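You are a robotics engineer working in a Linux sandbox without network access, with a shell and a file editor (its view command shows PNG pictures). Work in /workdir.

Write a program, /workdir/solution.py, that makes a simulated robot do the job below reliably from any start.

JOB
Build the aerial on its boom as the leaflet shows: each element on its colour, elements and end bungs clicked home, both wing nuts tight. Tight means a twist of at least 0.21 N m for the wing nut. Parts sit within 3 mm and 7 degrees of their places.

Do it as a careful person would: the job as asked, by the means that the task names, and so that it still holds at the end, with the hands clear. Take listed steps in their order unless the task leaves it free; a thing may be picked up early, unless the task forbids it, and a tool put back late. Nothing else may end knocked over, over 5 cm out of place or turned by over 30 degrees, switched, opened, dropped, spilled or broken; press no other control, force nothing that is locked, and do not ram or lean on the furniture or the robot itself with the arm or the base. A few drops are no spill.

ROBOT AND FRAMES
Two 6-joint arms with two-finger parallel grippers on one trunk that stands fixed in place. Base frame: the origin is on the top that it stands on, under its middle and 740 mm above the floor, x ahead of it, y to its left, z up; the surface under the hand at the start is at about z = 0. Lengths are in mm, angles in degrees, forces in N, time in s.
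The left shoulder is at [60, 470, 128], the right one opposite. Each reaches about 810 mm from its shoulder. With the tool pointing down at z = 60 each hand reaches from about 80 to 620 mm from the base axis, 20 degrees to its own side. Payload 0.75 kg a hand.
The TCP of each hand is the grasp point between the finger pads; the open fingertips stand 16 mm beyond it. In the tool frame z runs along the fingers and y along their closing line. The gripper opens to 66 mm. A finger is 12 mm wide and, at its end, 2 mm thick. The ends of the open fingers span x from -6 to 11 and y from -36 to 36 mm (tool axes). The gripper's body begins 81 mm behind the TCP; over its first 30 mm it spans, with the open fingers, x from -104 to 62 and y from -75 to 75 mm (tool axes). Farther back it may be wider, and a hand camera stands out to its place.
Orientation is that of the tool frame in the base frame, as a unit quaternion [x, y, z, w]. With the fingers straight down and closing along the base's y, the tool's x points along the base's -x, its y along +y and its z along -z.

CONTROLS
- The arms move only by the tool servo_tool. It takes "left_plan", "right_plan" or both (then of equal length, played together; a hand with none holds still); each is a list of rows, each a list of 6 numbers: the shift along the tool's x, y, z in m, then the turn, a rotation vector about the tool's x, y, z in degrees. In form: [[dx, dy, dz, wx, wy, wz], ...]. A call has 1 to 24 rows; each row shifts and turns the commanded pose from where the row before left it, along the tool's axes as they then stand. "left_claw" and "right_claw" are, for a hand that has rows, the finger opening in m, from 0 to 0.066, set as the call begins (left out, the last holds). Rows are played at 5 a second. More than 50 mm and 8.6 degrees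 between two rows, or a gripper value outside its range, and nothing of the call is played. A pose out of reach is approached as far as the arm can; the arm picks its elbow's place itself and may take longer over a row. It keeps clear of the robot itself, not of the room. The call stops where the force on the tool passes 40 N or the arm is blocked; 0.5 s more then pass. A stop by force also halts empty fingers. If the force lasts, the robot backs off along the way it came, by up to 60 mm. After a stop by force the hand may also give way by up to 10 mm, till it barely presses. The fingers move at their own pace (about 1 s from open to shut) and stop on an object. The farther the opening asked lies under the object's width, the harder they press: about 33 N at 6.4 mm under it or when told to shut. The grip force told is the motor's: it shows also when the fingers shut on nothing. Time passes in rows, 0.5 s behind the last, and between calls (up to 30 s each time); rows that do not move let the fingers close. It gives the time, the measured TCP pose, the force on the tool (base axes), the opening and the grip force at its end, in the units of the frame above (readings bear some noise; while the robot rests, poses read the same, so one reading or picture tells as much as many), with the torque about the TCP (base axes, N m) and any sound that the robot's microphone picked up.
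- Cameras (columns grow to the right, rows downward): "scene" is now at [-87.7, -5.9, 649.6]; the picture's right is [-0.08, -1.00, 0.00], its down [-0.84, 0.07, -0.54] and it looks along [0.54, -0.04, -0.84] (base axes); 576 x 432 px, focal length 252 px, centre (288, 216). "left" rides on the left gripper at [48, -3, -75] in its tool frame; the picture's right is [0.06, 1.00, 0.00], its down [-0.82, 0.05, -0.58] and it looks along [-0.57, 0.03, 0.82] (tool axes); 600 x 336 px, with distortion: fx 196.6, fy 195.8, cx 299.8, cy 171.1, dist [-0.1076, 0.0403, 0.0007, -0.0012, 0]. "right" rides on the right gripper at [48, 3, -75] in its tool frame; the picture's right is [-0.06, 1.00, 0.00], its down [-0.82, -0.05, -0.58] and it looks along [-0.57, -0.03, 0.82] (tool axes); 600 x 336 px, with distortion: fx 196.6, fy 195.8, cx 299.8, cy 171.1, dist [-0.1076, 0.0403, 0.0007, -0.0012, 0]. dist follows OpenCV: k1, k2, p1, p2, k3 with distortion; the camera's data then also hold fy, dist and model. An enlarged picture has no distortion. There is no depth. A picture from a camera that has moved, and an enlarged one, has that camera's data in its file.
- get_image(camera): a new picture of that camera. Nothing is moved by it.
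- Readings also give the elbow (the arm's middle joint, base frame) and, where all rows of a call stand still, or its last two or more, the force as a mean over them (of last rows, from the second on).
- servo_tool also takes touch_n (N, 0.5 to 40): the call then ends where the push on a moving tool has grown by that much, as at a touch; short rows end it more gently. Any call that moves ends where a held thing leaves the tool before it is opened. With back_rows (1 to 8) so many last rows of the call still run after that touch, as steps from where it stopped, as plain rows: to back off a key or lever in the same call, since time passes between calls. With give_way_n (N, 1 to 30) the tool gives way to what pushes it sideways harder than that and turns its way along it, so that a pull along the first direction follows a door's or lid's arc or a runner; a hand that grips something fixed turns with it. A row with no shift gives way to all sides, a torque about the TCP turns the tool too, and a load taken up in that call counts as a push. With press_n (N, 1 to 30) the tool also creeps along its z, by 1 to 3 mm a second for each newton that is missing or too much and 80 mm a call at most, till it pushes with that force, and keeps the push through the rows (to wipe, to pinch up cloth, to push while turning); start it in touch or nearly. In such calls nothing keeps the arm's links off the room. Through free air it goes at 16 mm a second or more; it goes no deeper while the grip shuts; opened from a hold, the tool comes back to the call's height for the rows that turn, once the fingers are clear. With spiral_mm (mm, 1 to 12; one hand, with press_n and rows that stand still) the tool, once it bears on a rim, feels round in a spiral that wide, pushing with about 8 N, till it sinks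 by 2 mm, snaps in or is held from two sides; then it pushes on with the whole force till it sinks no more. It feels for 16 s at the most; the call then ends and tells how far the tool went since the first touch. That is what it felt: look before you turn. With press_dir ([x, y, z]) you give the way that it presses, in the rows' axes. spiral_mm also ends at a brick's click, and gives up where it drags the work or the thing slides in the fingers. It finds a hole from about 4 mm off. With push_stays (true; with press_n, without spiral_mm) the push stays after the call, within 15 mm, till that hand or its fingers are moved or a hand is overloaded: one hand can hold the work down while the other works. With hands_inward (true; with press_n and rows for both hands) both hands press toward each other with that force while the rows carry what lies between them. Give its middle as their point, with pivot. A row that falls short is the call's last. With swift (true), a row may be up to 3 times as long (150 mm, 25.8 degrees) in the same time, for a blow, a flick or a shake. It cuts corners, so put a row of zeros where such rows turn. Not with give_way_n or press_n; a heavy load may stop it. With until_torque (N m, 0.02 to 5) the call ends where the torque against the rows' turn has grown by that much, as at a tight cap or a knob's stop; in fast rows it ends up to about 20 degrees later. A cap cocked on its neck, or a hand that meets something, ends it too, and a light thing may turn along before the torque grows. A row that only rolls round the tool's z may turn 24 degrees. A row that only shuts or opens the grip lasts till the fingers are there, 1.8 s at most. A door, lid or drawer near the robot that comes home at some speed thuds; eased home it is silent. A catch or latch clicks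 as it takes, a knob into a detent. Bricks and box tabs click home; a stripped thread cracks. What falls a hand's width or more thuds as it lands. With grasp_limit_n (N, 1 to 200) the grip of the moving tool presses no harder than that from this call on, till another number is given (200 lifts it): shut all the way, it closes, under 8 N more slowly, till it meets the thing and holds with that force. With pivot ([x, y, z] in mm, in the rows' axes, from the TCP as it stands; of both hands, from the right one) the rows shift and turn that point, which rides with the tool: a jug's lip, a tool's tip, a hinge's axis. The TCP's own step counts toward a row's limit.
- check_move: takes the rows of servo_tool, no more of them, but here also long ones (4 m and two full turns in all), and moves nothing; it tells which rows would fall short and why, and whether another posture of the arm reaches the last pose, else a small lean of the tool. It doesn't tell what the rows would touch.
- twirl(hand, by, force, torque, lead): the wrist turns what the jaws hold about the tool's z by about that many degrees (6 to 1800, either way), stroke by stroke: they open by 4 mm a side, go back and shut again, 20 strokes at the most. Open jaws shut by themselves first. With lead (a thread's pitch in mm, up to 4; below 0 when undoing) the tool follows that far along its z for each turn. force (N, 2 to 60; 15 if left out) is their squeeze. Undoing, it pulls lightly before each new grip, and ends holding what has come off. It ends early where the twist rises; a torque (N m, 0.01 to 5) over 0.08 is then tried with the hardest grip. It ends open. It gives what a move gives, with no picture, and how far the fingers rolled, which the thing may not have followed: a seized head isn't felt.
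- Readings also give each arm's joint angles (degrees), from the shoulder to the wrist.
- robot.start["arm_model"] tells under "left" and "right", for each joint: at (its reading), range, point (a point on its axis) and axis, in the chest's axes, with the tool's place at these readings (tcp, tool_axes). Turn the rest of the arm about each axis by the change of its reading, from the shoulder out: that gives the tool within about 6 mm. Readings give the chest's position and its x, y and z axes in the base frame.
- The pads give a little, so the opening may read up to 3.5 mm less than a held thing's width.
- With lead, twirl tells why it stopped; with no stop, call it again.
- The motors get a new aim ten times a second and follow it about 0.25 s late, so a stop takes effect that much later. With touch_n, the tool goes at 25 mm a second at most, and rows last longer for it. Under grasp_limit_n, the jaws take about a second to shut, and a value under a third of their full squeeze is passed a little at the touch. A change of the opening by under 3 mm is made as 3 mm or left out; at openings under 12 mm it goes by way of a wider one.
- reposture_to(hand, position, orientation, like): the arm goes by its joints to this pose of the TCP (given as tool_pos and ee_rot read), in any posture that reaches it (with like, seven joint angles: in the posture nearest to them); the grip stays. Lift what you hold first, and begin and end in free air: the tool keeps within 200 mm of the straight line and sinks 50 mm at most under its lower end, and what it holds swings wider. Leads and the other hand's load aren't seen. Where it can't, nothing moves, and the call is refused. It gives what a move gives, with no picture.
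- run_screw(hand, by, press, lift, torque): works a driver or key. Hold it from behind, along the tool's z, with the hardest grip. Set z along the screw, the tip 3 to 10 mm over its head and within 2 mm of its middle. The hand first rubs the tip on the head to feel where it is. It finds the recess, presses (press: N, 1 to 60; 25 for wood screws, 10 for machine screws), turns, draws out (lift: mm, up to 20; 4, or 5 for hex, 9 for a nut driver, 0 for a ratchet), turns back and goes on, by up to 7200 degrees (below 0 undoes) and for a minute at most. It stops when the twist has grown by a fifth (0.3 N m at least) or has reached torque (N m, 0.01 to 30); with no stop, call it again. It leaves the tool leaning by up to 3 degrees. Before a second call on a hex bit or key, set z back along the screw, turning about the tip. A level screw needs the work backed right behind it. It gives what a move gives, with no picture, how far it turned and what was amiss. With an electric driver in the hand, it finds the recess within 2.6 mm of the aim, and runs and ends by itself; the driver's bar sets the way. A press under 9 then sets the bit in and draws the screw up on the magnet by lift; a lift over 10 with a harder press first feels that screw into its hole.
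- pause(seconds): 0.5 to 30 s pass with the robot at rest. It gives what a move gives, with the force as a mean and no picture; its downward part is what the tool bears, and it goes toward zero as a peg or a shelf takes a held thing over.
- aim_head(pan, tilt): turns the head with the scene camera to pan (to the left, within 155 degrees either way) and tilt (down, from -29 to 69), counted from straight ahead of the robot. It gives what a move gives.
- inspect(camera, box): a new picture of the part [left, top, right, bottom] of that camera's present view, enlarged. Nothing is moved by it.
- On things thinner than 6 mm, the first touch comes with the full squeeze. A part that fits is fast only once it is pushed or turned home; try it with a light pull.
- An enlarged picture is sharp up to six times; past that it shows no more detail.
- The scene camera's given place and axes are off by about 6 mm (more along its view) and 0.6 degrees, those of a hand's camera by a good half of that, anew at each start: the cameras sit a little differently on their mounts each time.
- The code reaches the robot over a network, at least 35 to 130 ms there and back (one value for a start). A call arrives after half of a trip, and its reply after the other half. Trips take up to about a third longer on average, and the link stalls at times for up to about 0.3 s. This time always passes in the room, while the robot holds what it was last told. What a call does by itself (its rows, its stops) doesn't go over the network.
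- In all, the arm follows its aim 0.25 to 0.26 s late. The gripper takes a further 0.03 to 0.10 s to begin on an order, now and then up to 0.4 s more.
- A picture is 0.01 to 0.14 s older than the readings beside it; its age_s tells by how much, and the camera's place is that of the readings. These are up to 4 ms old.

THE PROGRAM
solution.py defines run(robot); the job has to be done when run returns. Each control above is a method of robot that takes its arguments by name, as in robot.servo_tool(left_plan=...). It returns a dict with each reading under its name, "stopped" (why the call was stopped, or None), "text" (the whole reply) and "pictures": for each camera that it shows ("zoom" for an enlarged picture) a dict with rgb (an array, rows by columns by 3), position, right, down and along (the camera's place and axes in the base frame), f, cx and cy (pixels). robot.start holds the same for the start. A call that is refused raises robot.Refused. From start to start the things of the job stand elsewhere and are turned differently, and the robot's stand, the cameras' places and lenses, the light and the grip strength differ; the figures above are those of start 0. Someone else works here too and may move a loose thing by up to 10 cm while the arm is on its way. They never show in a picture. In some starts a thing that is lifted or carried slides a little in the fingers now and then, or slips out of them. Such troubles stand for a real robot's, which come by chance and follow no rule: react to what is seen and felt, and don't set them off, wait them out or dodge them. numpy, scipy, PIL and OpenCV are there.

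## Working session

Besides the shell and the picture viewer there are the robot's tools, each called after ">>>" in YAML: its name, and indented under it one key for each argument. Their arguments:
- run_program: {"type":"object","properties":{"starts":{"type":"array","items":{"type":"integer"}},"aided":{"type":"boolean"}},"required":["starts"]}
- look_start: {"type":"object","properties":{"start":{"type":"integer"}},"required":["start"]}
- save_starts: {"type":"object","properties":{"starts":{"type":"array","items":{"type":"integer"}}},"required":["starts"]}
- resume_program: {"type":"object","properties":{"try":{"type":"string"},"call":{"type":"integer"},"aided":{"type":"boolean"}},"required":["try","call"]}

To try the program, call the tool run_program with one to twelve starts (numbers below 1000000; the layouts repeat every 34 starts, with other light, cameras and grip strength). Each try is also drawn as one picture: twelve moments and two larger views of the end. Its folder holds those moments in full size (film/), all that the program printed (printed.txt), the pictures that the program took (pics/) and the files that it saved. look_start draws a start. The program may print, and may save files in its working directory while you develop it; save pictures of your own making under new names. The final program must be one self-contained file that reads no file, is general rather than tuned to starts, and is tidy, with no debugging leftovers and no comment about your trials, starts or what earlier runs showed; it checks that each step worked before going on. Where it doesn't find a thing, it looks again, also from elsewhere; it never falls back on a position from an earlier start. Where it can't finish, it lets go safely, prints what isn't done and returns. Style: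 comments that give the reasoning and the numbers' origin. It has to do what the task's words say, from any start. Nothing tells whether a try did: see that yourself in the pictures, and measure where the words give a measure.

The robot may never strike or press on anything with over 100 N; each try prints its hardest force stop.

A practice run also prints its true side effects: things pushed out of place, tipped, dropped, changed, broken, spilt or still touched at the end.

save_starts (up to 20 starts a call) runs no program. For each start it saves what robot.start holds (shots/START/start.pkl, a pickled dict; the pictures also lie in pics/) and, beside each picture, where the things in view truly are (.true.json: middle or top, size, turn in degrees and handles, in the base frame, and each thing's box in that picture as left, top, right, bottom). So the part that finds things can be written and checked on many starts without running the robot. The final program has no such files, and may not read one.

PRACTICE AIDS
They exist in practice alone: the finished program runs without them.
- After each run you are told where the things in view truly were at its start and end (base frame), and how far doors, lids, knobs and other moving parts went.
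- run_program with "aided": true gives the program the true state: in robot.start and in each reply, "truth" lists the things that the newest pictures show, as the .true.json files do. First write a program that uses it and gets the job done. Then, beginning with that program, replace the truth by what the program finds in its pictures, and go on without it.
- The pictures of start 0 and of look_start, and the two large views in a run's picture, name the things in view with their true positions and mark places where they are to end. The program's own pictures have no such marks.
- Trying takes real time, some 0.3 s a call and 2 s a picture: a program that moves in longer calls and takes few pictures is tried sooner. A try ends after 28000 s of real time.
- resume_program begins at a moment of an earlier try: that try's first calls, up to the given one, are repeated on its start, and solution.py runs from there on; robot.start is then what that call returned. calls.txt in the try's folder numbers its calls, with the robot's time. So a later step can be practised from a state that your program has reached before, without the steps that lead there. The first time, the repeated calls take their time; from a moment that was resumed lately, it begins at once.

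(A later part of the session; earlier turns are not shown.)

```bash
cd /workdir && cat src/00_head.py src/50_arm.py
```

```text
"""Builds the aerial on its boom, in the leaflet's order: two end bungs, five elements, the dipole,
the brass block, the rain cover, the reflector, and two wing nuts.

The scene camera finds the boom and the parts by their colours and edges. Each arm is calibrated
against the boom with its own camera. Before every move the table is surveyed again, as loose things
may have been moved. A part is turned over, handed on or put aside by way of the table till a hand
can mount it; that hand sights the peg, stud or boom end at close range.

Every step is checked: bungs and elements by their click, parts on a stud by how far they sink and
by a picture, wing nuts by their twist. A step that goes wrong raises Trouble, whereupon the hands
are cleared and the next move is planned from what is then seen.

Lengths are in mm, angles in degrees, forces in N and torques in N m.
"""

import collections
import copy
import functools
import itertools

import cv2
import numpy as np
from scipy.spatial import ConvexHull, cKDTree
from scipy.spatial.transform import Rotation



# ---------------------------------------------------------------------------------------------
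# An arm: its kinematics, its camera, and moves that allow for the friction in its joints
# ---------------------------------------------------------------------------------------------

# Links from robot.start["arm_model"]; the upper arm is cranked by 59.55 mm at the elbow.
UPPER_ARM, FOREARM, WRIST_TO_TCP = np.array([59.55, 0, 300]), 300.0, 199.7
# Its joint ranges, less a few degrees for corrections. The elbow stays 10 degrees from straight
# and the wrist's pitch 15 degrees from its singularity.
JOINT_LOW = np.array([-170, -99, 21, -170, 15, -171])
JOINT_HIGH = np.array([170, 66, 170, 170, 121, 171])
# A joint trails its aim by about this much before it moves, in degrees. It is set a little under
# what was measured: too little only costs another step, too much would make the joint hunt.
DEAD_BAND = np.array([0.1, 0.7, 0.25, 0.1, 0.13, 0.12])
# N m for each degree that a joint is held back from its aim, from pressing on the table.
STIFFNESS = np.radians([150, 270, 320, 40, 120, 10])
STILL = [0.0] * 6


def forward(joints):
    """The tool's pose in the shoulder's frame."""
    return (turn(z=joints[0]) @ turn(y=joints[1]) @ shift(*UPPER_ARM) @ turn(y=joints[2])
            @ shift(z=FOREARM) @ turn(z=joints[3]) @ turn(y=joints[4]) @ turn(z=joints[5])
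            @ shift(z=WRIST_TO_TCP))


def backward(poses):
    """Joint angles, elbow up, for one such pose or an array of them; NaN out of reach."""
    x, y, z = np.moveaxis(poses[..., :3, 3] - WRIST_TO_TCP * poses[..., :3, 2], -1, 0)
    upper, crank = np.linalg.norm(UPPER_ARM), np.arctan2(UPPER_ARM[0], UPPER_ARM[2])
    cosine = (x * x + y * y + z * z - upper ** 2 - FOREARM ** 2) / (2 * upper * FOREARM)
    # A straight arm may read as up to 1.5 mm longer than it is.
    bend = np.arccos(np.where(abs(cosine) < 1.01, np.clip(cosine, -1, 1), np.nan))
    swing = np.arctan2(y, x)
    lean = (np.arctan2(np.hypot(x, y), z)
            - np.arctan2(FOREARM * np.sin(bend), upper + FOREARM * np.cos(bend)))
    # The tool's axes as the forearm sees them give the wrist's three angles.
    ahead, left, up = np.moveaxis(poses[..., :3, :3], -2, 0)
    c, s, cp, sp = (f(a)[..., None] for a in (swing, lean + bend) for f in (np.cos, np.sin))
    ahead, left = c * ahead + s * left, c * left - s * ahead
    ahead, up = cp * ahead - sp * up, sp * ahead + cp * up
    return np.degrees(np.stack([swing, lean - crank, bend + crank,
                                np.arctan2(left[..., 2], ahead[..., 2]),
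                                np.arccos(np.clip(up[..., 2], -1, 1)),
                                np.arctan2(up[..., 1], -up[..., 0])], -1))


def leeway(joints):
    """Degrees left to the nearest joint limit; negative for a pose that can't be taken."""
    return np.nan_to_num(np.minimum(joints - JOINT_LOW, JOINT_HIGH - joints).min(-1), nan=-99.0)


def row_between(start, end):
    step = gap(np.eye(4), inv(start) @ end)
    return [float(v) for v in np.r_[step[:3] / 1000, step[3:]]]


class Trouble(Exception):
    """A step did not go as planned."""


class Arm:
    """`pose` is where the tool truly is: the readings, corrected by 18 calibrated `errors`
    (the joints' zeros, the shoulder's frame and the tool's frame)."""

    def __init__(self, robot, side):
        self.robot, self.side = robot, side
        self.sign = 1 if side == "left" else -1
        self.shoulder = shift(60, 470 * self.sign, 128.1)
        self.errors = np.zeros(18)
        self.held = None                            # the part in the fingers
        self.grip = None                            # its pose in the tool's frame
        self.width = 0.0                            # and the opening at which it was taken
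        self.aim = None                             # the joints' aims, while the arm pushes
        self.clicked = False                        # set when something is heard to snap home
        self.note(robot.start)
        self.lens = robot.start["pictures"][side]
        # The camera's pose in the tool's frame as it is reported, and as it truly is.
        self.nominal = self.mount = inv(self.read) @ View(self.lens).frame
        self.bias = np.zeros(3)                     # of the tool's readings against the camera's

    def note(self, reply):
        self.reply = reply
        self.read = shift(*reply[self.side + "_tool_pos"])
        self.read[:3, :3] = Rotation.from_quat(reply[self.side + "_ee_rot"]).as_matrix()
        self.joints = backward(inv(self.shoulder) @ self.read)
        self.opening = reply[self.side + "_gripper_width"]
        self.force = np.array(reply.get(self.side + "_mean force",
                                        reply[self.side + "_wrist_force"]))
        self.clicked |= any(word in (reply.get("heard") or "") for word in ("snap", "click"))
        return reply

    def pose_at(self, joints, errors=None):
        errors = self.errors if errors is None else errors
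        return (nudge(self.shoulder, errors[6:12]) @ forward(joints + errors[:6])
                @ nudge(np.eye(4), errors[12:]))

    def joints_for(self, poses):
        return backward(inv(nudge(self.shoulder, self.errors[6:12])) @ poses
                        @ inv(nudge(np.eye(4), self.errors[12:]))) - self.errors[:6]

    @property
    def pose(self):
        return self.pose_at(self.joints)

    @property
    def empty(self):
        """Whether the fingers have shut past the width at which they took a part."""
        return self.opening < max(1.5, self.width - 8)

    def play(self, rows, opening=None, **options):
        """Plays any number of rows; gives why it was stopped, or None."""
        if opening is not None:
            options[self.side + "_claw"] = float(np.clip(opening, 0, 66)) / 1000
        for k in range(0, len(rows), 24):
            options[self.side + "_plan"] = rows[k:k + 24]
            reply = self.note(self.robot.servo_tool(**options))
            why = reply["stopped"] or next((key for key in reply if "out of reach" in key), None)
            if why:
                return why
        return None

    def follow(self, path, **options):
        """Runs through joint angles, each aim set ahead of its joint by the dead band.

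        The last row takes that lead away again, or the arm would creep on while it rests."""
        joints, lead, aims = self.joints, np.zeros(6), [self.joints]
        for onward in path:
            lead = np.clip(lead + (onward - joints) / 0.15, -1, 1)
            joints = onward
            aims.append(joints + lead * DEAD_BAND)
        poses = [forward(aim) for aim in aims + [aims[-1], aims[-1], joints]]
        return self.play([row_between(a, b) for a, b in zip(poses, poses[1:])], **options)

    def line(self, start, goal, stride=24.0):
        """Joint angles along a straight line. With the leads a row stays under the 50 mm and
        8.6 degrees that are allowed."""
        step, (distance, angle) = gap(start, goal), apart(start, goal)
        count = int(max(distance / stride, angle / 5)) + 1
        return [self.joints_for(nudge(start, step * (k + 1) / count)) for k in range(count)]

    @staticmethod
    def sweep(start, goal):
        """Joint angles that change evenly, which keeps the wrist within its range."""
        fine = [forward(joints) for joints in np.linspace(start, goal, 13)]
        steps = np.array([apart(a, b) for a, b in zip(fine, fine[1:])])
        return list(np.linspace(start, goal, int(12 * (steps / (26, 5.5)).max()) + 2)[1:])

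    def run_path(self, path, **options):
        if leeway(np.array(path)).min() < min(-4, leeway(self.joints)):
            raise Trouble("out of reach")
        stopped = self.follow(path, **options)
        if stopped:
            raise Trouble(stopped)

    def rates(self, joints, point):
        """How a frame that rides on the tool moves for a degree of each joint, row by row."""
        pose = self.pose_at(joints) @ point
        return np.array([gap(pose, self.pose_at(joints + 0.01 * step) @ point)
                         for step in np.eye(6)]) / 0.01

    @property
    def focus(self):
        """What has to be in the right place: the held part, or else the fingertips."""
        return shift(*FINGERTIPS) if self.held is None else self.grip

    def sparing(self, joints):
        """The change to these angles that leaves the shoulder's pitch as it is, if the elbow and
        the wrist can make up for it with under a degree of tilt. That joint sticks most, and far
        out its errors come to 5 mm of height."""
        rates, stay = self.rates(joints, self.focus), self.joints[1] - joints[1]
        weighed = rates * (1, 1, 1, 0.3, 0.3, 0.3)
        others = np.linalg.lstsq(np.delete(weighed, 1, 0).T, -stay * weighed[1], rcond=None)[0]
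        change = np.insert(others, 1, stay)
        return change * (np.linalg.norm((change @ rates)[3:]) < 1 and abs(stay) < 1.5
                         and leeway(joints + change) > -3)

    def move(self, goal, stride=24.0, **options):
        path = np.array(self.line(self.pose, goal, stride))
        if np.isfinite(path).all() and path[-1, 2] < 110:       # with the elbow well open
            path += np.linspace(0, self.sparing(path[-1]), len(path) + 1)[1:]
        self.run_path(list(path), **options)

    def draw_back(self, distance):
        """Along the fingers, as far as the arm's reach and the robot's own body allow."""
        path = self.line(self.pose, self.pose @ shift(z=-distance), 10.0)
        path = list(itertools.takewhile(lambda joints: leeway(joints) > -4, path))
        if path and self.follow(path) and self.reply["stopped"]:
            raise Trouble(self.reply["stopped"])

    def settle(self, goal, across=0.6, height=1.2, strict=True):
        """Each correction scatters by about 0.7 mm, so it is repeated till one lands close.

        Against something solid the corrections would only add up to a push; friction alone shows
        as up to 8 N."""
        for attempt in range(10):
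            miss, slack = gap(self.pose @ self.focus, goal @ self.focus), 1 + attempt / 10
            if np.linalg.norm(self.force) > 13:
                self.relieve()
                break
            if (np.hypot(*miss[:2]) < across * slack and abs(miss[2]) < height * slack
                    and np.linalg.norm(miss[3:]) < across * slack + 0.8):
                return
            self.move(goal, 8.0)
        if strict and np.linalg.norm(miss[:3]) > 4 + height:
            raise Trouble("something is in the way of the %s hand" % self.side)

    def aim_for(self, goal, force):
        """The joints' aims that push toward `goal` with a force at the fingertips: each lies as
        far ahead as its joint gives under its share. An aim that is merely moved on along the
        push would slew the soft arm sideways by half of that way."""
        joints = self.joints_for(goal)
        give = np.degrees(self.rates(joints, shift(*FINGERTIPS))[:, :3] / 1000) @ force / STIFFNESS
        return joints + give + np.clip(give, -DEAD_BAND, DEAD_BAND)

    def push(self, goal, force):
        return strain({self: self.aim_for(goal, force)})

    def relieve(self):
        """Takes the load off a blocked arm: each aim goes back by what its joint has given."""
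        for _ in range(3):
            if np.linalg.norm(self.force) > 8:
                self.aim = self.aim_for(self.pose, -0.8 * self.force)
                strain({self: self.joints})
                self.aim = None

    def open_to(self, opening, **options):
        self.play([STILL] * 7, opening, **options)      # the fingers need up to 1.4 s

    def picture(self, box):
        """An enlarged picture, with its camera put where it truly is. It comes without readings,
        and the arm may have crept since the last, so they are taken from the camera's place."""
        view = View(self.robot.inspect(camera=self.side, box=box)["pictures"]["zoom"])
        view.reported = view.frame
        read = shift(*self.bias) @ view.reported @ inv(self.nominal)
        view.tool = self.pose_at(backward(inv(self.shoulder) @ read))
        view.frame = view.tool @ self.mount
        return view

    def picture_of(self, points):
        return self.picture(framing(self.lens, self.pose @ self.mount, points, 3 / 4))

    def match_readings(self, views):
        """The tool's position reads about 1.5 mm off the camera's reported place. At several turns
        of the hand that bias can be told from the camera's place on the tool, which varies too."""
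        terms = [np.c_[view.read[:3, :3], -np.eye(3)] for view in views]
        offsets = [(view.reported - view.read)[:3, 3] for view in views]
        slight = 0.05 * np.eye(6)[3:]               # 0.1 mm of noise against 2 mm of bias
        found = np.linalg.lstsq(np.vstack(terms + [slight]), np.r_[np.ravel(offsets), 0, 0, 0],
                                rcond=None)[0]
        print('  match', found, np.vstack(terms) @ found - np.ravel(offsets)) #DBG
        self.nominal, self.bias = shift(*found[:3] - self.nominal[:3, 3]) @ self.nominal, found[3:]

    def calibrate_mount(self):
        """The fingers show where the camera sits: it may be 8 mm off, mostly along its view."""
        steps = []
        for opening in (40, 66):
            self.open_to(opening)
            view, fingers = self.picture([150, 84, 450, 252]), Shape(finger_solids(self.opening))
            view.frame = self.nominal
            guesses = [slide(view, fingers, shift(*depth * view.frame[:3, 2]), 8)[0][1]
                       for depth in (-5, 0, 5)]
            fit = best(refine([view], fingers, guess, np.eye(4), (4, 4, 4, .3, .3, .3),
                              (16, 8, 4, 3)) for guess in guesses)
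            steps.append(gap(np.eye(4), fit.pose))
        self.mount = inv(nudge(np.eye(4), np.mean(steps, 0))) @ self.nominal


def strain(aims):
    """Moves the aims of one or both arms, in step, while they push. Gives the reply."""
    spans = {arm: (arm.joints if arm.aim is None else arm.aim, aim) for arm, aim in aims.items()}
    count = 1 + int(max(max(np.array(apart(forward(start), forward(aim))) / (4, 2))
                        for start, aim in spans.values()))
    plans = {}
    for arm, span in spans.items():
        poses = [forward(joints) for joints in np.linspace(*span, min(count, 21) + 1)]
        plans[arm.side + "_plan"] = ([row_between(*pair) for pair in zip(poses, poses[1:])]
                                     + [STILL] * 3)
    reply = next(iter(aims)).robot.servo_tool(**plans)
    for arm, aim in aims.items():
        arm.note(reply)
        arm.aim = None if reply["stopped"] else aim     # a stop puts the aim where the arm is
    return reply


def ease(*arms):
    """Ends a push. An arm springs back a little as it is relieved, so its aim follows twice."""
    for _ in range(2):
        if any(arm.aim is not None for arm in arms):
            strain({arm: arm.joints for arm in arms})
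    for arm in arms:
        arm.aim = None
```

```bash
cd /workdir && cat src/60_plan.py src/65_survey.py
```

```text
# ---------------------------------------------------------------------------------------------
# Planning: keeping clear of things, and the chain of holds that brings a part to its place
# ---------------------------------------------------------------------------------------------

LOOK_BACK = 45.0        # a part is looked at from this far back along the fingers
PLAY = 14.0             # the fingers open this much wider than what they take

# The robot's own feet and the post of its head, from the scene picture.
ROBOT_FEET = Shape([(rod((0, 0, 0), (0, 0, 30), 48), "black"),
                    (rod((0, 0, 0), (-60, 0, 400), 36), "black")]
                   + [(solid, "black") for y in (470, -470) for solid in (
                       rod((60, y, 0), (60, y, 10), 103), rod((60, y, 0), (60, y, 165), 85),
                       box((-150, 60), (y - 60, y + 60), (0, 80)))])
FEET_CLOUD = ROBOT_FEET.cloud(8.0)


def headroom(tool, opening):
    """How far a hand has to be raised from this pose to stay 1 mm above the table."""
    return max(0.0, 1.0 - carry(tool, hand_shape(round(opening)).corners)[:, 2].min())


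class Obstacles:
    """The surfaces of some things and of the robot, from a height up, as points."""

    def __init__(self, things, above=-99.0, robot=FEET_CLOUD):
        clouds = [carry(thing.pose, thing.kind.cloud) for thing in things if thing.pose is not None]
        points = np.vstack(clouds + [robot])
        points = points[points[:, 2] > above]
        self.points, self.tree = points[np.argsort(points[:, 1])], cKDTree(points)

    def room(self, shape, pose, enough):
        """How far a shape is from the nearest of them, as far as `enough`."""
        corners = carry(pose, shape.corners)
        low, high = corners.min(0) - enough, corners.max(0) + enough
        near = self.points[slice(*np.searchsorted(self.points[:, 1], (low[1], high[1])))]
        near = carry(inv(pose), near[((near > low) & (near < high)).all(1)])
        near = near[((near > shape.low - enough) & (near < shape.high + enough)).all(1)]
        return shape.distance(near).min(initial=enough)

    def clear(self, shape, pose, margin, floor=0.0):
        """Whether a shape keeps `margin` from all of them, and stays over the height `floor`."""
        return (carry(pose, shape.corners)[:, 2].min() >= floor
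                and self.room(shape, pose, margin + 0.1) >= margin)

    def arm_clear(self, arm, tool, opening, margin, floor=0.0, strict=True):
        """The same for a hand and its forearm, which is taken as 45 mm in radius."""
        joints = arm.joints_for(tool)
        if leeway(joints) < (0 if strict else -12):
            return False
        hand = hand_shape(round(opening))
        if not (self.clear(hand, tool, margin, floor)
                and KEEP_OUT.clear(hand, arm.shoulder @ forward(joints), min(margin, 8), -99)):
            return False
        elbow = carry(arm.shoulder @ turn(z=joints[0]) @ turn(y=joints[1]), UPPER_ARM)
        wrist = carry(tool, (0, 0, -WRIST_TO_TCP))
        return self.tree.query(np.linspace(wrist, elbow, 8)[:6])[0].min() > 45 + margin

    def can_take(self, arm, tool, hold, margin):
        """Whether the open hand can come in along its fingers to this pose, and rise from it
        without passing the wrist's singularity."""
        rise = np.array([raised(tool @ shift(z=-back), height)
                         for back in (0, LOOK_BACK) for height in (20, 45, 70)])
        if (arm.joints_for(rise)[:, 4] < JOINT_LOW[4] - 3).any():
            return False
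        return all(self.arm_clear(arm, tool @ shift(z=-back), hold.width + PLAY, margin, -3.0)
                   for back in (0, 15, 30, LOOK_BACK))

    def ways_out(self, part, lifting=True):
        """The ways to lift a part, the shortest first: straight up, or first sideways from under
        the boom. Without `lifting` they end on the table, 30 mm clear of everything."""
        def room(motion):
            return self.room(part.shape, motion @ part.pose, 31)

        def step(x=0.0, y=0.0, z=0.0, yaw=0.0):
            return np.array([x, y, z, 0, 0, yaw])

        def ways(low):
            margin = min(2, room(shift(z=low)) - 0.5)
            asides = [step(*carry(turn(z=angle), reach * X)[:2], low, yaw)
                      for reach in range(0, 181, 20) for angle in range(0, 360 if reach else 1, 20)
                      for yaw in (0, 30, -30, 60, -60)]
            for aside in sorted(asides, key=lambda step: np.linalg.norm(step * (1, 1, 0, 0, 0, 3))):
                moved = aside[:2].any() or aside[5]
                rise = motions(part, aside, aside + step(z=60 - low)) if lifting else []
                if (all(room(motion) >= (5 if moved else margin) for motion in rise)
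                        and (lifting or room(motions(part, aside, aside)[0]) > 30)):
                    slide = motions(part, step(z=low), aside)
                    if all(room(motion) >= margin for motion in slide):
                        yield [shift(z=low)] + slide + rise

        if not lifting:
            return ways(2)
        # Raised by 8 mm, a rod that lay on the cradle's rail is midway between it and the boom.
        # Fingers that reach under the boom may have no room for that.
        roomy = max((8, 4), key=lambda z: min(room(shift(z=z)), 3))
        return itertools.chain(*(itertools.islice(ways(low), 40) for low in (roomy, 2)))

    def way_out(self, arm, tool, opening, ways):
        """The first of these ways on which the arm is clear too, or None."""
        return next((way for way in ways if all(self.arm_clear(arm, motion @ tool, opening, 1, -9)
                                                for motion in way[::-1])), None)


# Going by its own readings, the robot keeps its hands farther from its shoulders and from the post
# of its head than these are thick, as check_move tells.
KEEP_OUT = Obstacles([], robot=Shape(
    [(rod((60, y, 95), (60, y, 165), 116), "") for y in (470, -470)]
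    + [(rod((0, 0, 0), (0, 0, 55), 65), ""), (rod((0, 0, 0), (-60, 0, 400), 47), "")]).cloud(8.0))


def motions(part, start, end):
    """The motions, 8 mm or 4 degrees apart, between two steps of a part about its middle."""
    middle = shift(*part.middle)
    count = int(max(np.linalg.norm((end - start)[:3]) / 8, abs(end - start)[5] / 4)) + 1
    return [nudge(middle, step) @ inv(middle) for step in np.linspace(start, end, count + 1)[1:]]


Move = collections.namedtuple("Move", "arm hold taken put drag", defaults=(None,))


class Route:
    """Finds the next move of a part: the arm, the hold, the part's pose as that hold sees it,
    where on the table to put it down again (None if it can be mounted straight away), and the
    way there if it is dragged.

    For a part that is put aside, `later` also has what will be in the way when its turn comes."""

    def __init__(self, arms, part, obstacles, margin, later=None):
        self.part, self.obstacles, self.margin, self.later = part, obstacles, margin, later
        self.grips = list(itertools.product(arms, part.kind.holds))
        self.around, self.ways = later or obstacles, obstacles.ways_out(part)
        self.places, self.known = None, {}

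    def lay_out(self, goal, rests):
        """Places to put the part down, well inside the table's edges, the handiest first."""
        grid = np.array(list(itertools.product(range(110, 501, 30), range(-500, 401, 30), [10.0])))
        room = self.around.tree.query(grid)[0]
        cost = (np.linalg.norm(grid - self.part.middle, axis=1)
                + 0.5 * np.linalg.norm(grid - goal[:3, 3], axis=1) - 4 * np.minimum(room, 90))
        turned = np.array([turn(z=yaw) @ rest for yaw in range(0, 360, 30) for rest in rests])
        spots = [shift(*grid[k, :2]) for k in np.argsort(cost) if room[k] > 35]
        self.places, self.known = (np.array(spots)[:, None] @ turned).reshape(-1, 4, 4), {}

    def reach(self, number):
        """For each place, and each way round of the part, whether this grip is handy there."""
        if number not in self.known:
            arm, hold = self.grips[number]
            tools = self.places[:, None] @ (np.array(self.part.kind.alike) @ hold.tool)
            handy = tools[..., 2, 2] < -0.6
            handy[handy] = leeway(arm.joints_for(tools[handy])) > 10
            self.known[number] = handy
        return self.known[number]

    def pose_for(self, number, k):
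        """The part's pose at place k as this grip sees it; None if something is in the way."""
        arm, hold = self.grips[number]
        for way in np.flatnonzero(self.reach(number)[k]):
            pose = self.places[k] @ self.part.kind.alike[way]
            if self.around.can_take(arm, pose @ hold.tool, hold, self.margin + 4):
                return pose
            self.reach(number)[k, way] = False
        return None

    def meeting(self, number, onward):
        """Where this grip can put the part down for one of the grips `onward` to take it."""
        shape = self.part.shape
        # A tall part has to leave room for what is carried past it, too.
        margin = 45 if shape.high[2] > 40 and self.later else 15
        either = np.any([self.reach(other).any(1) for other in onward], 0)
        for k in np.flatnonzero(self.reach(number).any(1) & either)[:600]:
            if all(self.around.clear(shape, raised(self.places[k], z), margin, -1)
                   for z in (0, 20, 40)):
                pose = self.pose_for(number, k)
                if pose is not None and any(self.pose_for(o, k) is not None for o in onward):
                    return pose
        return None

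    def takings(self, pose, margin, dragging=False):
        """The grips that can take the part at this pose, the least strained first. One that has
        failed twice is passed over."""
        found = []
        for (number, (arm, hold)), way in itertools.product(enumerate(self.grips),
                                                           self.part.kind.alike):
            tool = pose @ way @ hold.tool
            if (tool[2, 2] < -0.6 and (hold.use == "drag") == dragging
                    and self.part.tries[arm, id(hold)] < 2):
                lift = headroom(tool, hold.width + PLAY)
                if lift < 2.5 and self.obstacles.can_take(arm, raised(tool, lift), hold, margin):
                    ease = min(leeway(arm.joints_for(tool)), 25) - 100 * (hold.use == "free")
                    found.append((20 * lift - ease, number, pose @ way))
        return [taking[1:] for taking in sorted(found, key=lambda taking: taking[0])]

    def liftable(self, number, pose):
        arm, hold = self.grips[number]
        self.ways, ways = itertools.tee(self.ways)
        return self.obstacles.way_out(arm, pose @ hold.tool, hold.width, ways) is not None

    def next_move(self, goal, can_mount):
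        """Searches back from the grips that can mount the part, one putting-down at a time."""
        takings = self.takings(self.part.pose, self.margin)
        onward = [number for number, (arm, hold) in enumerate(self.grips)
                  if hold.use == "mount" and can_mount(arm, inv(hold.tool))]
        for number, pose in takings:
            if number in onward and not self.later and self.liftable(number, pose):
                return Move(*self.grips[number], pose, None)
        self.lay_out(goal, self.part.kind.lays)
        reached = set(onward)
        while takings and onward:
            for number, pose in takings:
                put = self.meeting(number, onward)
                if put is not None and self.liftable(number, pose):
                    return Move(*self.grips[number], pose, put)
            onward = [number for number, (_, hold) in enumerate(self.grips)
                      if hold.use in ("mount", "move") and number not in reached
                      and self.meeting(number, onward) is not None]
            reached.update(onward)
        return self.drag() if reached and self.margin < 3 else None

    def drag(self):
        """A move along the table, to where a hand has ample room to take the part."""
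        ways = itertools.islice(self.obstacles.ways_out(self.part, lifting=False), 150)
        onward = (way for way in ways if self.takings(way[-1] @ self.part.pose, 12))
        for number, pose in self.takings(self.part.pose, self.margin, dragging=True):
            (arm, hold), (onward, ways) = self.grips[number], itertools.tee(onward)
            way = self.obstacles.way_out(arm, pose @ hold.tool, hold.width,
                                         itertools.islice(ways, 20))
            if way is not None:
                return Move(arm, hold, pose, way[-1] @ pose, way)
        return None

    def place_for_held(self, arm):
        """Where the held part can be laid on a face, or else just be lowered as it hangs."""
        kind, held = self.part.kind, len(self.grips)
        onward = [number for number, (_, hold) in enumerate(self.grips)
                  if hold.use in ("mount", "move")]
        self.grips.append((arm, Hold(inv(arm.grip), arm.width, "move")))
        self.lay_out(self.part.pose, kind.lays)
        place = self.meeting(held, onward)
        if place is None:
            hanging = kind.on_table(DOWN @ arm.grip)
            lift = headroom(hanging @ inv(arm.grip), arm.width + PLAY)
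            self.lay_out(self.part.pose, [raised(hanging, lift)])
            place = self.meeting(held, [held])
        return place


# ---------------------------------------------------------------------------------------------
# Searching: patches of colour tell where a part may be, its edges whether and how it lies there
# ---------------------------------------------------------------------------------------------

# log(red / green) and log(blue / green), less those of the table. Taken so, they stay within
# 0.1 whatever the light and the camera, except that glare takes them up to 40% toward grey.
HUES = {"table": (0, 0), "grey": (-0.15, 0.17), "yellow": (0.03, -0.85), "orange": (0.39, -0.47),
        "red": (0.87, 0.08), "green": (-0.8, -0.34), "blue": (-0.52, 0.73)}
HUE_OF = {"brass": "yellow", "steel": "grey", "white": "grey", "black": "grey"}
# What the arms can reach of the table, in patches that each make a picture of 1 mm a pixel.
PATCHES = [box(xs, ys, (0, 20)) for xs in ((-80, 290), (250, 700))
           for ys in ((-740, -300), (-340, 120), (80, 540))]
TABLE_GRID = np.array(list(itertools.product(range(0, 701, 10), range(-620, 461, 10), [0.0])))


def paint_masks(view):
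    """For each paint, which pixels have it."""
    smooth = cv2.GaussianBlur(view.rgb.astype(np.float32), (0, 0), 1)
    logs = np.log(smooth + 8)
    tones = np.dstack([logs[..., 0] - logs[..., 1], logs[..., 2] - logs[..., 1], logs.mean(2)])
    columns, rows = view.project(TABLE_GRID[view.shows(TABLE_GRID)]).astype(int).T
    tones -= np.median(tones[rows, columns], 0) if len(rows) else tones     # no table, no hues
    hues = np.array(list(HUES.values()), np.float32)
    paled = np.vstack([hues[:2], 0.7 * hues[2:] + 0.3 * hues[1]])
    nearest = np.argmin([((tones[..., :2] - hue) ** 2).sum(2) for hue in (*hues, *paled)], 0)
    masks = {hue: nearest % len(hues) == k for k, hue in enumerate(HUES)}
    # In bright light red, then green, then blue reach the top of their range, which would make
    # orange, yellow and white in turn look like the table. Its own green stays under 210.
    red, green, blue = np.moveaxis(smooth > 240, 2, 0)
    masks["orange"] |= red & ~green & (tones[..., 1] < -0.1)
    masks["yellow"] |= green & ~blue & (tones[..., 1] < 0.08)
    masks["grey"] |= green & blue
    masks["table"] &= ~green
    masks.update({paint: masks[hue] for paint, hue in HUE_OF.items()})
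    masks.update(white=masks["grey"] & (tones[..., 2] > 0.1),
                 black=masks["grey"] & (tones[..., 2] < -0.4))
    return {paint: mask.astype(np.float32) for paint, mask in masks.items()}


def patches_of(views, paint, height=10.0):
    """Places where a paint fills most of a square of 11 mm amid the table, the fullest first."""
    found = []
    for view in views:
        view.masks = view.masks or paint_masks(view)
        side = max(3, round(11 * view.scale(view.on_plane(view.size / 2, height))))
        full = cv2.GaussianBlur(cv2.blur(view.masks[paint], (side, side)), (0, 0), side / 3)
        amid = cv2.blur(view.masks["table"], (7 * side, 7 * side)) > 0.25
        peak = full >= cv2.dilate(full, np.ones((2 * side, 2 * side)))
        rows, columns = np.nonzero(peak & amid & (full > 0.35))
        points = view.on_plane(np.column_stack([columns, rows]), height)
        shown = view.shows(points, border=side)
        found += zip(full[rows, columns][shown], points[shown])
    kept = []
    for _, point in sorted(found, key=lambda patch: -patch[0]):
        within = any(((point > patch.min(0)) & (point < patch.max(0)))[:2].all()
                     for patch in PATCHES)
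        if (within and ROBOT_FEET.distance(np.array([(*point[:2], 5)]))[0] > 0
                and all(np.linalg.norm(point - other) > 14 for other in kept)):
            kept.append(point)
    return kept


def painted_share(views, part, pose):
    """How much of the part's main solid, were it at this pose, has the hue it should have.

    None if less than half of it would be in sight."""
    points, paint, samples = carry(pose, part.kind.core), part.shape.paints[0], []
    for view in views:
        view.masks = view.masks or paint_masks(view)
        columns, rows = view.project(points[view.shows(points)]).astype(int).T
        samples.append(view.masks[HUE_OF.get(paint, paint)][rows, columns])
    samples = max(samples, key=len)
    return samples.mean() if len(samples) > len(points) / 2 else None


def recognise(view, part, point, reach=5):
    """Tries a part in every way it can rest, with its main solid where a patch was seen."""
    kind, guesses = part.kind, []
    step = np.clip(np.degrees(7 / kind.shape.radius), 4, 15)      # 7 mm at its ends
    for rest in part.rests:
        span = 360 / (len(kind.alike) if abs(rest[2, 2]) > 0.9 else 1)
        for yaw in np.arange(0, span, step):
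            pose = turn(z=yaw) @ rest
            body = carry(pose, kind.core.mean(0))
            at = view.on_plane(view.project(point), body[2])
            guesses.append(shift(*at - body) @ pose)
    reach += 0.4 * np.ptp(kind.core, axis=0).max()
    fit = locate([view], part.shape, guesses, reach, part.spread, keep=8 + len(guesses) // 100,
                 restarts=0)
    # With its turn known, a second look sorts out the near ties between parallel edges.
    again = locate([view], part.shape, [fit.pose if part.fallen else laid_flat(fit.pose, kind)], 14,
                   part.spread, restarts=2 * (fit.support > 0.25))
    return best([fit, again])


def laid_flat(pose, kind=None):
    """The nearest pose that rests on the table."""
    rests = [np.eye(4)] if kind is None else [r @ way for r in kind.rests for way in kind.alike]
    rest = max(rests, key=lambda rest: rest[2, :3] @ pose[2, :3])
    about = pose[:3, :3] @ rest[:3, :3].T
    flat = turn(z=np.degrees(np.arctan2(about[1, 0] - about[0, 1],
                                        about[0, 0] + about[1, 1]))) @ rest
    middle = np.zeros(3) if kind is None else kind.shape.middle
    return shift(*(carry(pose, middle) - carry(flat, middle))[:2]) @ flat


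class Head:
    """The scene camera. `error` is how it sits on its mount, which the boom shows."""

    def __init__(self, robot):
        self.robot, self.error, self.lens = robot, np.eye(4), None

    def aim(self, pan, tilt):
        self.robot.aim_head(pan=pan, tilt=tilt)
        self.lens = self.robot.get_image(camera="scene")["pictures"]["scene"]

    def picture_of(self, points):
        box = framing(self.lens, View(self.lens).frame @ self.error, points)
        view = View(self.robot.inspect(camera="scene", box=box)["pictures"]["zoom"])
        view.frame = view.frame @ self.error
        view.blockers = [(ROBOT_FEET, np.eye(4), 0.0)]
        return view


def find_boom(head, views, stand):
    """The pose of the boom in its cradle, found by the row of its bands."""
    colours = ("red", "yellow", "green", "blue")
    rows = []
    for points in itertools.product(*(patches_of(views, c, 41.0)[:5] for c in colours)):
        run = points[-1] - points[0]
        pose = shift(*points[0][:2]) @ turn(z=np.degrees(np.arctan2(run[1], run[0])))
        pose = pose @ shift(-BANDS["red"])
        misses = carry(pose, [(BANDS[c], 0, 41) for c in colours]) - points
        rows.append((np.linalg.norm(misses, axis=1).max(), pose))
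    miss, pose = min(rows, key=lambda row: row[0], default=(np.inf, None))
    if miss > 15:
        return None
    view = head.picture_of(carry(pose, box(540, 120, (0, 90))))
    # The boom lies anywhere on the table; the camera is off by 6 mm and 0.6 degrees.
    lever = leverage(carry(pose, stand.middle) - view.eye)
    spread = (lever @ np.diag(np.square((6, 6, 8, .6, .6, .6))) @ lever.T
              + np.diag(np.square((10, 10, 0, 0, 0, 3))))
    guesses = [pose @ shift(70) @ turn(z=yaw) @ shift(-70) for yaw in np.arange(-4, 4.1, 1)]
    fit = locate([view], stand, guesses, 10, spread)
    debug_view(view, [(stand, fit.pose)], 'stand %.2f' % fit.support); print('stand', fit.support, gap(laid_flat(fit.pose), fit.pose)) #DBG
    if fit.support < 0.35:
        return None
    correction = inv(view.frame) @ laid_flat(fit.pose) @ inv(fit.pose) @ view.frame
    head.error = head.error @ correction
    for other in views:
        other.frame = other.frame @ correction
    return laid_flat(fit.pose)


def find_leaflet(head, leaflet):
    """The leaflet is where its front would be white all along its foot, with table round that."""
    view = head.picture_of(box((380, 760), (-450, 350), (0, 280)))
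    masks = paint_masks(view)
    poses = np.array([shift(x, y) @ turn(z=yaw) for x in range(440, 761, 10)
                      for y in range(-400, 301, 14) for yaw in range(-30, 31, 3)])
    score = 0
    for paint, inset in (("white", 12), ("table", -12)):
        rim = [(y, inset) for y in range(-195, 196, 30)]
        rim += [(s * (210 - inset), z) for s in SIDES for z in range(15, 76, 15)]
        rim = np.array([(96 * (z / 265 - 1), y, z, 1) for y, z in rim])
        pixels = view.project((poses[:, :3] @ rim.T).transpose(0, 2, 1))
        columns, rows = np.clip(pixels, 0, view.size - 1).astype(int).T
        score = score + cv2.GaussianBlur(masks[paint], (0, 0), 3)[rows, columns].mean(0) / 2
    pose = poses[np.argmax(score)]
    fit = refine([view], leaflet.shape, pose, pose, (8, 8, 1, .2, .2, 2), (12, 6, 3))
    debug_view(view, [(leaflet.shape, fit.pose)], 'leaflet %.2f' % fit.support); print('leaflet', round(score.max(), 2), round(fit.support, 2), fit.pose[:2, 3], gap(pose, fit.pose)) #DBG
    return laid_flat(fit.pose) if score.max() > 0.7 else None


def search(camera, views, wanted, others):
    """Looks for the `wanted` parts among the patches that `others` don't account for."""
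    known = [(thing.shape, thing.pose) for thing in others if thing.pose is not None]

    def accounted_for(point):
        return any(shape.hides(carry(inv(pose), [point]), carry(inv(pose), views[0].eye), 4.0)[0]
                   for shape, pose in known)

    def on_table(point, radius):
        """Whether there is table all round; the clutter beyond its edge has shapes of any kind."""
        round_it = ring(point * (1, 1, 0), UP, radius, 32)
        round_it = round_it[[not accounted_for(other) for other in round_it]]
        view = max(views, key=lambda view: view.shows(round_it).sum())
        columns, rows = view.project(round_it[view.shows(round_it)]).astype(int).T
        return view.masks["table"][rows, columns].sum() >= 0.6 * len(rows)

    # A bit of a large part can look like a small one, and a bung like a wing nut.
    for part in sorted(wanted, key=lambda part: ("nut" in part.name, -part.shape.radius)):
        likeliest, top_score = None, 0.36       # true fits score over 0.45, chance ones under 0.3
        points = patches_of(views, part.shape.paints[0])
        if part.last_seen is not None:          # what is moved or dropped doesn't go far
            points.sort(key=lambda point: np.linalg.norm(point - part.last_seen))
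        for point in points:
            if (accounted_for(point) or part.shape.radius < 40 and not on_table(point, 36)
                    or part.fallen and np.linalg.norm((point - part.last_seen)[:2]) > 220
                    or any(np.linalg.norm(point - other) < 20 for other in part.mirages)):
                continue
            size = 2 * min(part.shape.radius + 15, 110)
            view = camera.picture_of(point + box(size, size, (-10, part.shape.high[2])))
            view.blockers += [(shape, pose, 1.5) for shape, pose in known]
            fit = recognise(view, part, point)
            score = fit.support * (painted_share([view], part, fit.pose) or 0)
            debug_view(view, [(part.shape, fit.pose)], '%s %.2f %.2f' % (part.name, fit.support, score)); print('  search', part.name, point[:2].round(), round(fit.support, 2), round(score, 2)) #DBG
            if score > top_score:
                likeliest, top_score = fit.pose, score
            if score > (0.45 if part.fallen else 0.55):
                break
        if likeliest is None:
            continue
        known.append((part.shape, likeliest))
        part.pose = likeliest
        if not part.fallen:                     # the table tells the depth better than the picture
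            pixel = views[0].project(part.middle)
            part.pose = laid_flat(likeliest, part.kind)
            part.pose = shift(*views[0].on_plane(pixel, part.middle[2]) - part.middle) @ part.pose
```

```bash
cd /workdir && cat src/70_bench.py
```

```text
# ---------------------------------------------------------------------------------------------
# The bench: what lies where, and how a hand looks at, takes and carries it
# ---------------------------------------------------------------------------------------------

SEEN = 0.38             # a hand's pictures bear out over 0.45 of a part's edges where it is


def leverage(offset):
    """Turns a small step of a body at one point into its step at a point `offset` from there."""
    lever = np.eye(6)
    lever[:3, 3:] = -np.radians(np.cross(np.eye(3), offset))
    return lever


def local_spread(pose, deviations):
    """Six deviations along and about a pose's own axes, as a covariance in base axes."""
    axes = np.kron(np.eye(2), pose[:3, :3])
    return axes @ np.diag(np.square(deviations)) @ axes.T


def locate_held(view, part, pose):
    """The fingers centre and square a part, but it may slide or swing between them, and a wing
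    nut may rock and spin too. The wider search is made only if the narrower one leaves doubt."""
    tips, rock = view.tool @ shift(*FINGERTIPS - 5 * Z), max(1.5, part.kind.roll / 2)
    spread = local_spread(view.tool, (3, 1, 3, rock, 4, rock))
    fit = refine([view], part.shape, pose, pose, spread, (20, 10, 5, 3))
    slight = [angle * Y for angle in (0, 6, -6, 12, -12, 20, -20)]
    wide = [angle * Y for angle in range(-80, 81, 10)]
    if part.kind.roll:
        slight += [12 * X, -12 * X] + [angle * Z for angle in (12, -12, 24, -24)]
        wide += itertools.product((-12, 0, 12), (-20, 0, 20), (-45, -30, -15, 15, 30, 45))
    for swings, reach in ((slight, 9), (wide, 22)):
        other = locate([view], part.shape, [tips @ turn(*swing) @ inv(tips) @ pose
                                            for swing in swings], (1.5, reach), spread, keep=6)
        if beats(other, fit, 0.05 + apart(pose, other.pose)[1] / 300):
            fit = other
        distance, angle = apart(pose, fit.pose)
        if fit.support > 0.6 and distance < 3 and angle < 4:
            break
    return fit


class Bench:
    def __init__(self, robot):
        self.robot, self.things = robot, all_things()
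        self.arms, self.head = [Arm(robot, side) for side in ("left", "right")], Head(robot)
        self.parts = [thing for thing in self.things.values() if thing.home]
        self.boom, self.cradle = self.things["boom"], self.things["cradle"]
        self.stand = joined([(self.boom.shape, np.eye(4)), (self.cradle.shape, np.eye(4))])
        self.calibrated = False

    def obstacles(self, *but, **options):
        but += tuple(arm.held for arm in self.arms)
        return Obstacles([thing for thing in self.things.values() if thing not in but], **options)

    def on_top(self, tip):
        """The topmost part on the stud with this tip, which can be taken off unless it is a nut."""
        stack = [part for part in self.parts
                 if part.on_stud and part.seat is not None and part.home.tip == tip]
        return [part for part in stack[-1:] if "nut" not in part.name]

    def other(self, arm):
        return self.arms[arm is self.arms[0]]

    # --- moving about ---

    def way_to(self, arm, goal, margins=(18, 10, 4), opening=0):
        """Joint angles that go up, over and down to `goal`, no higher than they must: what slips
        then falls less. Near the leaflet, the turning is done nearer to the robot."""
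        obstacles, start = self.obstacles(), arm.pose
        opening = max(arm.opening, opening)

        def over(pose, height):
            """The pose at a height, drawn toward the shoulder if it is out of reach there."""
            inward = (arm.shoulder - pose)[:3, 3] * (1, 1, 0)
            for share in np.arange(0, 0.3, 0.02):
                via = raised(shift(*share * inward) @ pose, max(0, height - pose[2, 3]))
                if leeway(arm.joints_for(via)) > -2:
                    break
            return via

        def free(path, margin):
            if leeway(np.array(path)).min() < -4:
                return False
            halfway = [(a + b) / 2 for a, b in zip(path, path[1:])]
            for tool in map(arm.pose_at, path + halfway):
                if not (obstacles.arm_clear(arm, tool, opening, margin, margin, strict=False)
                        and (arm.held is None
                             or obstacles.clear(arm.held.shape, tool @ arm.grip, margin, margin))):
                    return False
            return True

        for margin, back, height in itertools.product(margins, (0, 70, 140), range(60, 341, 35)):
            stops = [over(pose, height) for pose in (start, shift(-back) @ start,
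                                                     shift(-back) @ goal, goal)]
            ends = arm.joints_for(np.array(stops))
            if np.isfinite(ends).all():
                across = [ends[0]] + [joints for a, b in zip(ends, ends[1:]) if (a != b).any()
                                      for joints in arm.sweep(a, b)]
                rise, fall = arm.line(start, stops[0]), arm.line(stops[-1], goal)
                if free(across, margin) and free(rise[1:] + [ends[0]], 0.5) and free(fall, 0.5):
                    return rise + across[1:] + fall
        return None

    def travel(self, arm, goal, **options):
        path = self.way_to(arm, goal, opening=options.get("opening", 0))
        if path is None:
            raise Trouble("no clear way for the %s hand" % arm.side)
        arm.run_path(path, **options)

    def park(self, arm):
        """Out of the other arm's way and of the scene camera's view."""
        parked = shift(250, 470 * arm.sign, 300) @ DOWN
        if apart(arm.pose, parked)[0] > 40:
            self.travel(arm, parked)

    def call_on(self, arm):
        self.park(self.other(arm))
        arm.note(self.robot.pause(seconds=0.5))

    # --- looking with a hand ---

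    def hide_behind(self, view, arm, *but):
        """Tells a view what may stand in front of the things it is to find."""
        view.blockers = [(Shape(finger_solids(arm.opening)), view.tool, 1.5)]
        for thing in self.things.values():
            pose = view.tool @ arm.grip if thing is arm.held else thing.pose
            if thing not in but and pose is not None:
                distance = thing.shape.distance(carry(inv(pose), [view.eye, view.tool[:3, 3]]))
                if distance.min() < 150:
                    view.blockers.append((thing.shape, pose, 1.5 if thing.seat is None else 0.5))

    def calibrate(self, arm):
        """Finds the arm's errors from views of the boom, which stays the frame of reference.

        One wrist joint is usually off by 3 to 5 degrees and the shoulder by up to 10 mm; once
        these are known, the readings hold to about 1 mm and 0.3 degrees."""
        stiffness = np.diag(1 / np.square([1, 1, 1, 3, 3, 3,            # the joints' zeros
                                           9, 9, 4, .4, .4, .1,         # the shoulder's frame
                                           1, 1, 1, .3, .3, .3]))       # the tool's frame
        stand = self.stand

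        def rates(joints):
            pose = arm.pose_at(joints)
            return np.array([gap(pose, arm.pose_at(joints, arm.errors + 0.01 * step)) / 0.01
                             for step in np.eye(18)]).T

        def measure(view, search):
            """The tool's true pose as this view tells it, and the weight of that."""
            joints = backward(inv(arm.shoulder) @ view.read)
            view.tool = arm.pose_at(joints)
            view.frame = view.tool @ arm.mount
            self.hide_behind(view, arm, self.boom, self.cradle)
            about = shift(*view.tool[:3, 3])
            if search:
                fit = locate([view], stand, [about @ turn(z=yaw) @ inv(about) @ self.boom.pose
                                             for yaw in np.arange(-6, 6.1, 1.5)],
                             20, (10, 10, 10, 3, 3, 3))
            else:
                fit = refine([view], stand, self.boom.pose, self.boom.pose, (4, 4, 4, 1, 1, 1))
            if not search: debug_view(view, [(stand, fit.pose)], 'calib %.2f' % fit.support) #DBG
            lever = leverage(carry(fit.pose, stand.middle) - about[:3, 3])
            scatter = np.linalg.inv(lever.T @ fit.weight @ lever + 1e-6 * np.eye(6))
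            weight = np.linalg.inv(scatter + np.diag([.4, .4, .4, .15, .15, .15]) ** 2)
            return joints, self.boom.pose @ inv(fit.pose) @ view.tool, weight * (fit.support > 0.4)

        def solve(sightings):
            for round_ in range(6):
                normal, pull = stiffness.copy(), -stiffness @ arm.errors
                for joints, tool, weight in sightings:
                    miss, rate = gap(arm.pose_at(joints), tool), rates(joints)
                    weight = weight / (1 + (round_ > 0) * miss @ weight @ miss / 15)
                    normal += rate.T @ weight @ rate
                    pull += rate.T @ weight @ miss
                arm.errors = arm.errors + np.linalg.solve(normal, pull)

        self.call_on(arm)
        obstacles, stations = self.obstacles(), []
        for x, yaw, lean in itertools.product(range(-220, 221, 55), range(0, 360, 45),
                                              (0, 35, -35)):
            tool = self.boom.pose @ shift(x, 0, BOOM_TOP) @ turn(z=yaw) @ DOWN @ turn(y=lean)
            tool = tool @ shift(-15, 0, -85)
            joints = arm.joints_for(tool)
            if leeway(joints) > 8 and obstacles.arm_clear(arm, tool, 66, 25, 70):
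                stations.append((tool, rates(joints) / np.array([[1, 1, 1, .3, .3, .3]]).T))
        known, views, sightings = stiffness.copy(), [], []
        for count in range(7):
            # Each next station is the one that tells most about what is still unknown.
            stations.sort(key=lambda s: -np.linalg.slogdet(known + s[1].T @ s[1])[1])
            for tool, rate in stations:
                path = self.way_to(arm, tool, margins=(22,))
                if path is not None:
                    break
            else:
                raise Trouble("the %s hand can't get over the boom" % arm.side)
            known += rate.T @ rate
            arm.run_path(path)
            if count == 0:
                arm.calibrate_mount()
            arm.note(self.robot.pause(seconds=0.5))
            views.append(arm.picture([130, 10, 470, 200]))
            views[-1].read = arm.read
            sightings.append(measure(views[-1], True))
            solve(sightings)
        arm.match_readings(views)
        sightings = [measure(view, False) for view in views]
        solve(sightings)
        print('calib', arm.side, arm.errors, [gap(arm.pose_at(j), t).round(1) for j, t, w in sightings], [bool(w.any()) for j,t,w in sightings]) #DBG
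        if sum(weight.any() for _, _, weight in sightings) < 4:
            raise Trouble("the %s hand can't make out the boom" % arm.side)

    def spot(self, arm, part, reach=12.0):
        """Finds a part on the table in this hand's picture and keeps its pose, or gives False."""
        low, high = np.maximum(part.shape.low, -45), np.minimum(part.shape.high, 90)
        view = arm.picture_of(carry(part.pose, box(*zip(low - reach, high + reach))))
        self.hide_behind(view, arm, part)
        fit = locate([view], part.shape, [part.pose], reach, part.spread)
        if fit.support < 0.6:
            other = recognise(view, part, carry(part.pose, part.kind.core.mean(0)), reach)
            fit = other if beats(other, fit, 0.2) else fit
        debug_view(view, [(part.shape, fit.pose)], 'spot %s %.2f' % (part.name, fit.support)); print('  spot', part.name, round(fit.support, 2), gap(part.pose, part.kind.nearest(fit.pose, part.pose))) #DBG
        if fit.support > SEEN:
            part.pose = part.kind.nearest(fit.pose, part.pose)
        return fit.support > SEEN

    def check_grip(self, arm):
        """Finds the held part in the fingers; False if it can't be made out. In a shadow, chance
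        edges behind it may fit as well as it does, so a wide swing has to show more clearly."""
        part = arm.held
        if arm.empty:
            raise Trouble("the %s has slipped out" % part.name)
        view = arm.picture_of(carry(arm.pose, box(70, 70, (-25, 45))))
        self.hide_behind(view, arm, part)
        fit = locate_held(view, part, view.tool @ arm.grip)
        debug_view(view, [(part.shape, fit.pose)], 'grip %s %.2f' % (part.name, fit.support)); print('  grip', part.name, round(fit.support, 2), gap(arm.grip, inv(view.tool) @ fit.pose), arm.opening) #DBG
        seen = fit.support > (SEEN if apart(view.tool @ arm.grip, fit.pose)[1] < 15 else 0.5)
        if seen:
            arm.grip = inv(view.tool) @ fit.pose
        return seen

    # --- taking and putting down ---

    def take(self, move, part):
        arm, hold = move.arm, move.hold
        part.pose, way = move.taken, hold.tool
        part.tries[arm, id(hold)] += 1
        self.call_on(arm)
        self.travel(arm, part.pose @ way @ shift(z=-LOOK_BACK), opening=hold.width + PLAY)
        for back in (20, 0):
            if not self.spot(arm, part, 18 if back else 4):
                part.lose(mirage=True)
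                raise Trouble("the %s is not where it was" % part.name)
            moved, turned = apart(move.taken, part.pose)
            if moved > 25 or turned > 12 + part.kind.roll:
                raise Trouble("the %s lies otherwise than it seemed" % part.name)
            goal = raised(part.pose @ way, headroom(part.pose @ way, arm.opening)) @ shift(z=-back)
            arm.move(goal, 8.0)
            arm.settle(goal, 1.5 if back else 0.8, 3.0 if back else 1.0)
        arm.open_to(hold.width - 4 if move.drag else 0)
        print('  closed', arm.opening, hold.width, gap(goal, arm.pose)) #DBG
        # A stop by force halts the fingers too, before they have a firm hold.
        if arm.reply["stopped"] or not hold.width - 5 < arm.opening < hold.width + 3:
            arm.open_to(hold.width + PLAY)
            arm.draw_back(LOOK_BACK)
            raise Trouble("the fingers missed the %s" % part.name)
        arm.held, arm.grip, arm.width = part, inv(way), arm.opening

    def lift(self, arm):
        tool, part, obstacles = arm.pose, arm.held, self.obstacles()
        way = obstacles.way_out(arm, tool, arm.width, obstacles.ways_out(part))
        if way is None:
            self.let_go(arm)
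            raise Trouble("the %s is hemmed in" % part.name)
        arm.run_path([arm.joints_for(motion @ tool) for motion in way])
        part.tries.clear()
        part.mirages, part.fallen = [], False
        self.check_grip(arm)

    def drag(self, arm, way):
        """Slowly, so that the hand keeps its height. A part that slips out on the way has still
        come part of it."""
        tool, part, start = arm.pose, arm.held, arm.held.pose
        stops = [tool] + [motion @ tool for motion in way]
        arm.follow([joints for pair in zip(stops, stops[1:]) for joints in arm.line(*pair, 2.0)])
        print('  dragged', gap(stops[-1], arm.pose), arm.opening, arm.reply['stopped']) #DBG
        arm.relieve()
        self.let_go(arm)
        if not self.spot(arm, part, 18):
            part.lose()
        elif apart(start, part.pose)[0] > 4:
            part.tries.clear()

    def let_go(self, arm, back=LOOK_BACK):
        part, arm.held = arm.held, None
        part.pose = arm.pose @ arm.grip
        arm.open_to(arm.opening + 10)
        arm.draw_back(back)

    def put_down(self, arm, place):
        part = arm.held
        self.travel(arm, raised(place, 45) @ inv(arm.grip))
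        self.check_grip(arm)
        tool = place @ inv(arm.grip)
        tool = raised(tool, max(1.0, headroom(tool, arm.opening + 10)))
        if not self.obstacles().arm_clear(arm, tool, arm.opening + 10, 0.5, strict=False):
            raise Trouble("the %s can't be put down as it is held" % part.name)
        arm.move(tool, 8.0)
        arm.settle(tool, 2.0, 1.2, strict=False)
        self.let_go(arm)
        part.pose = place
        self.spot(arm, part)
```

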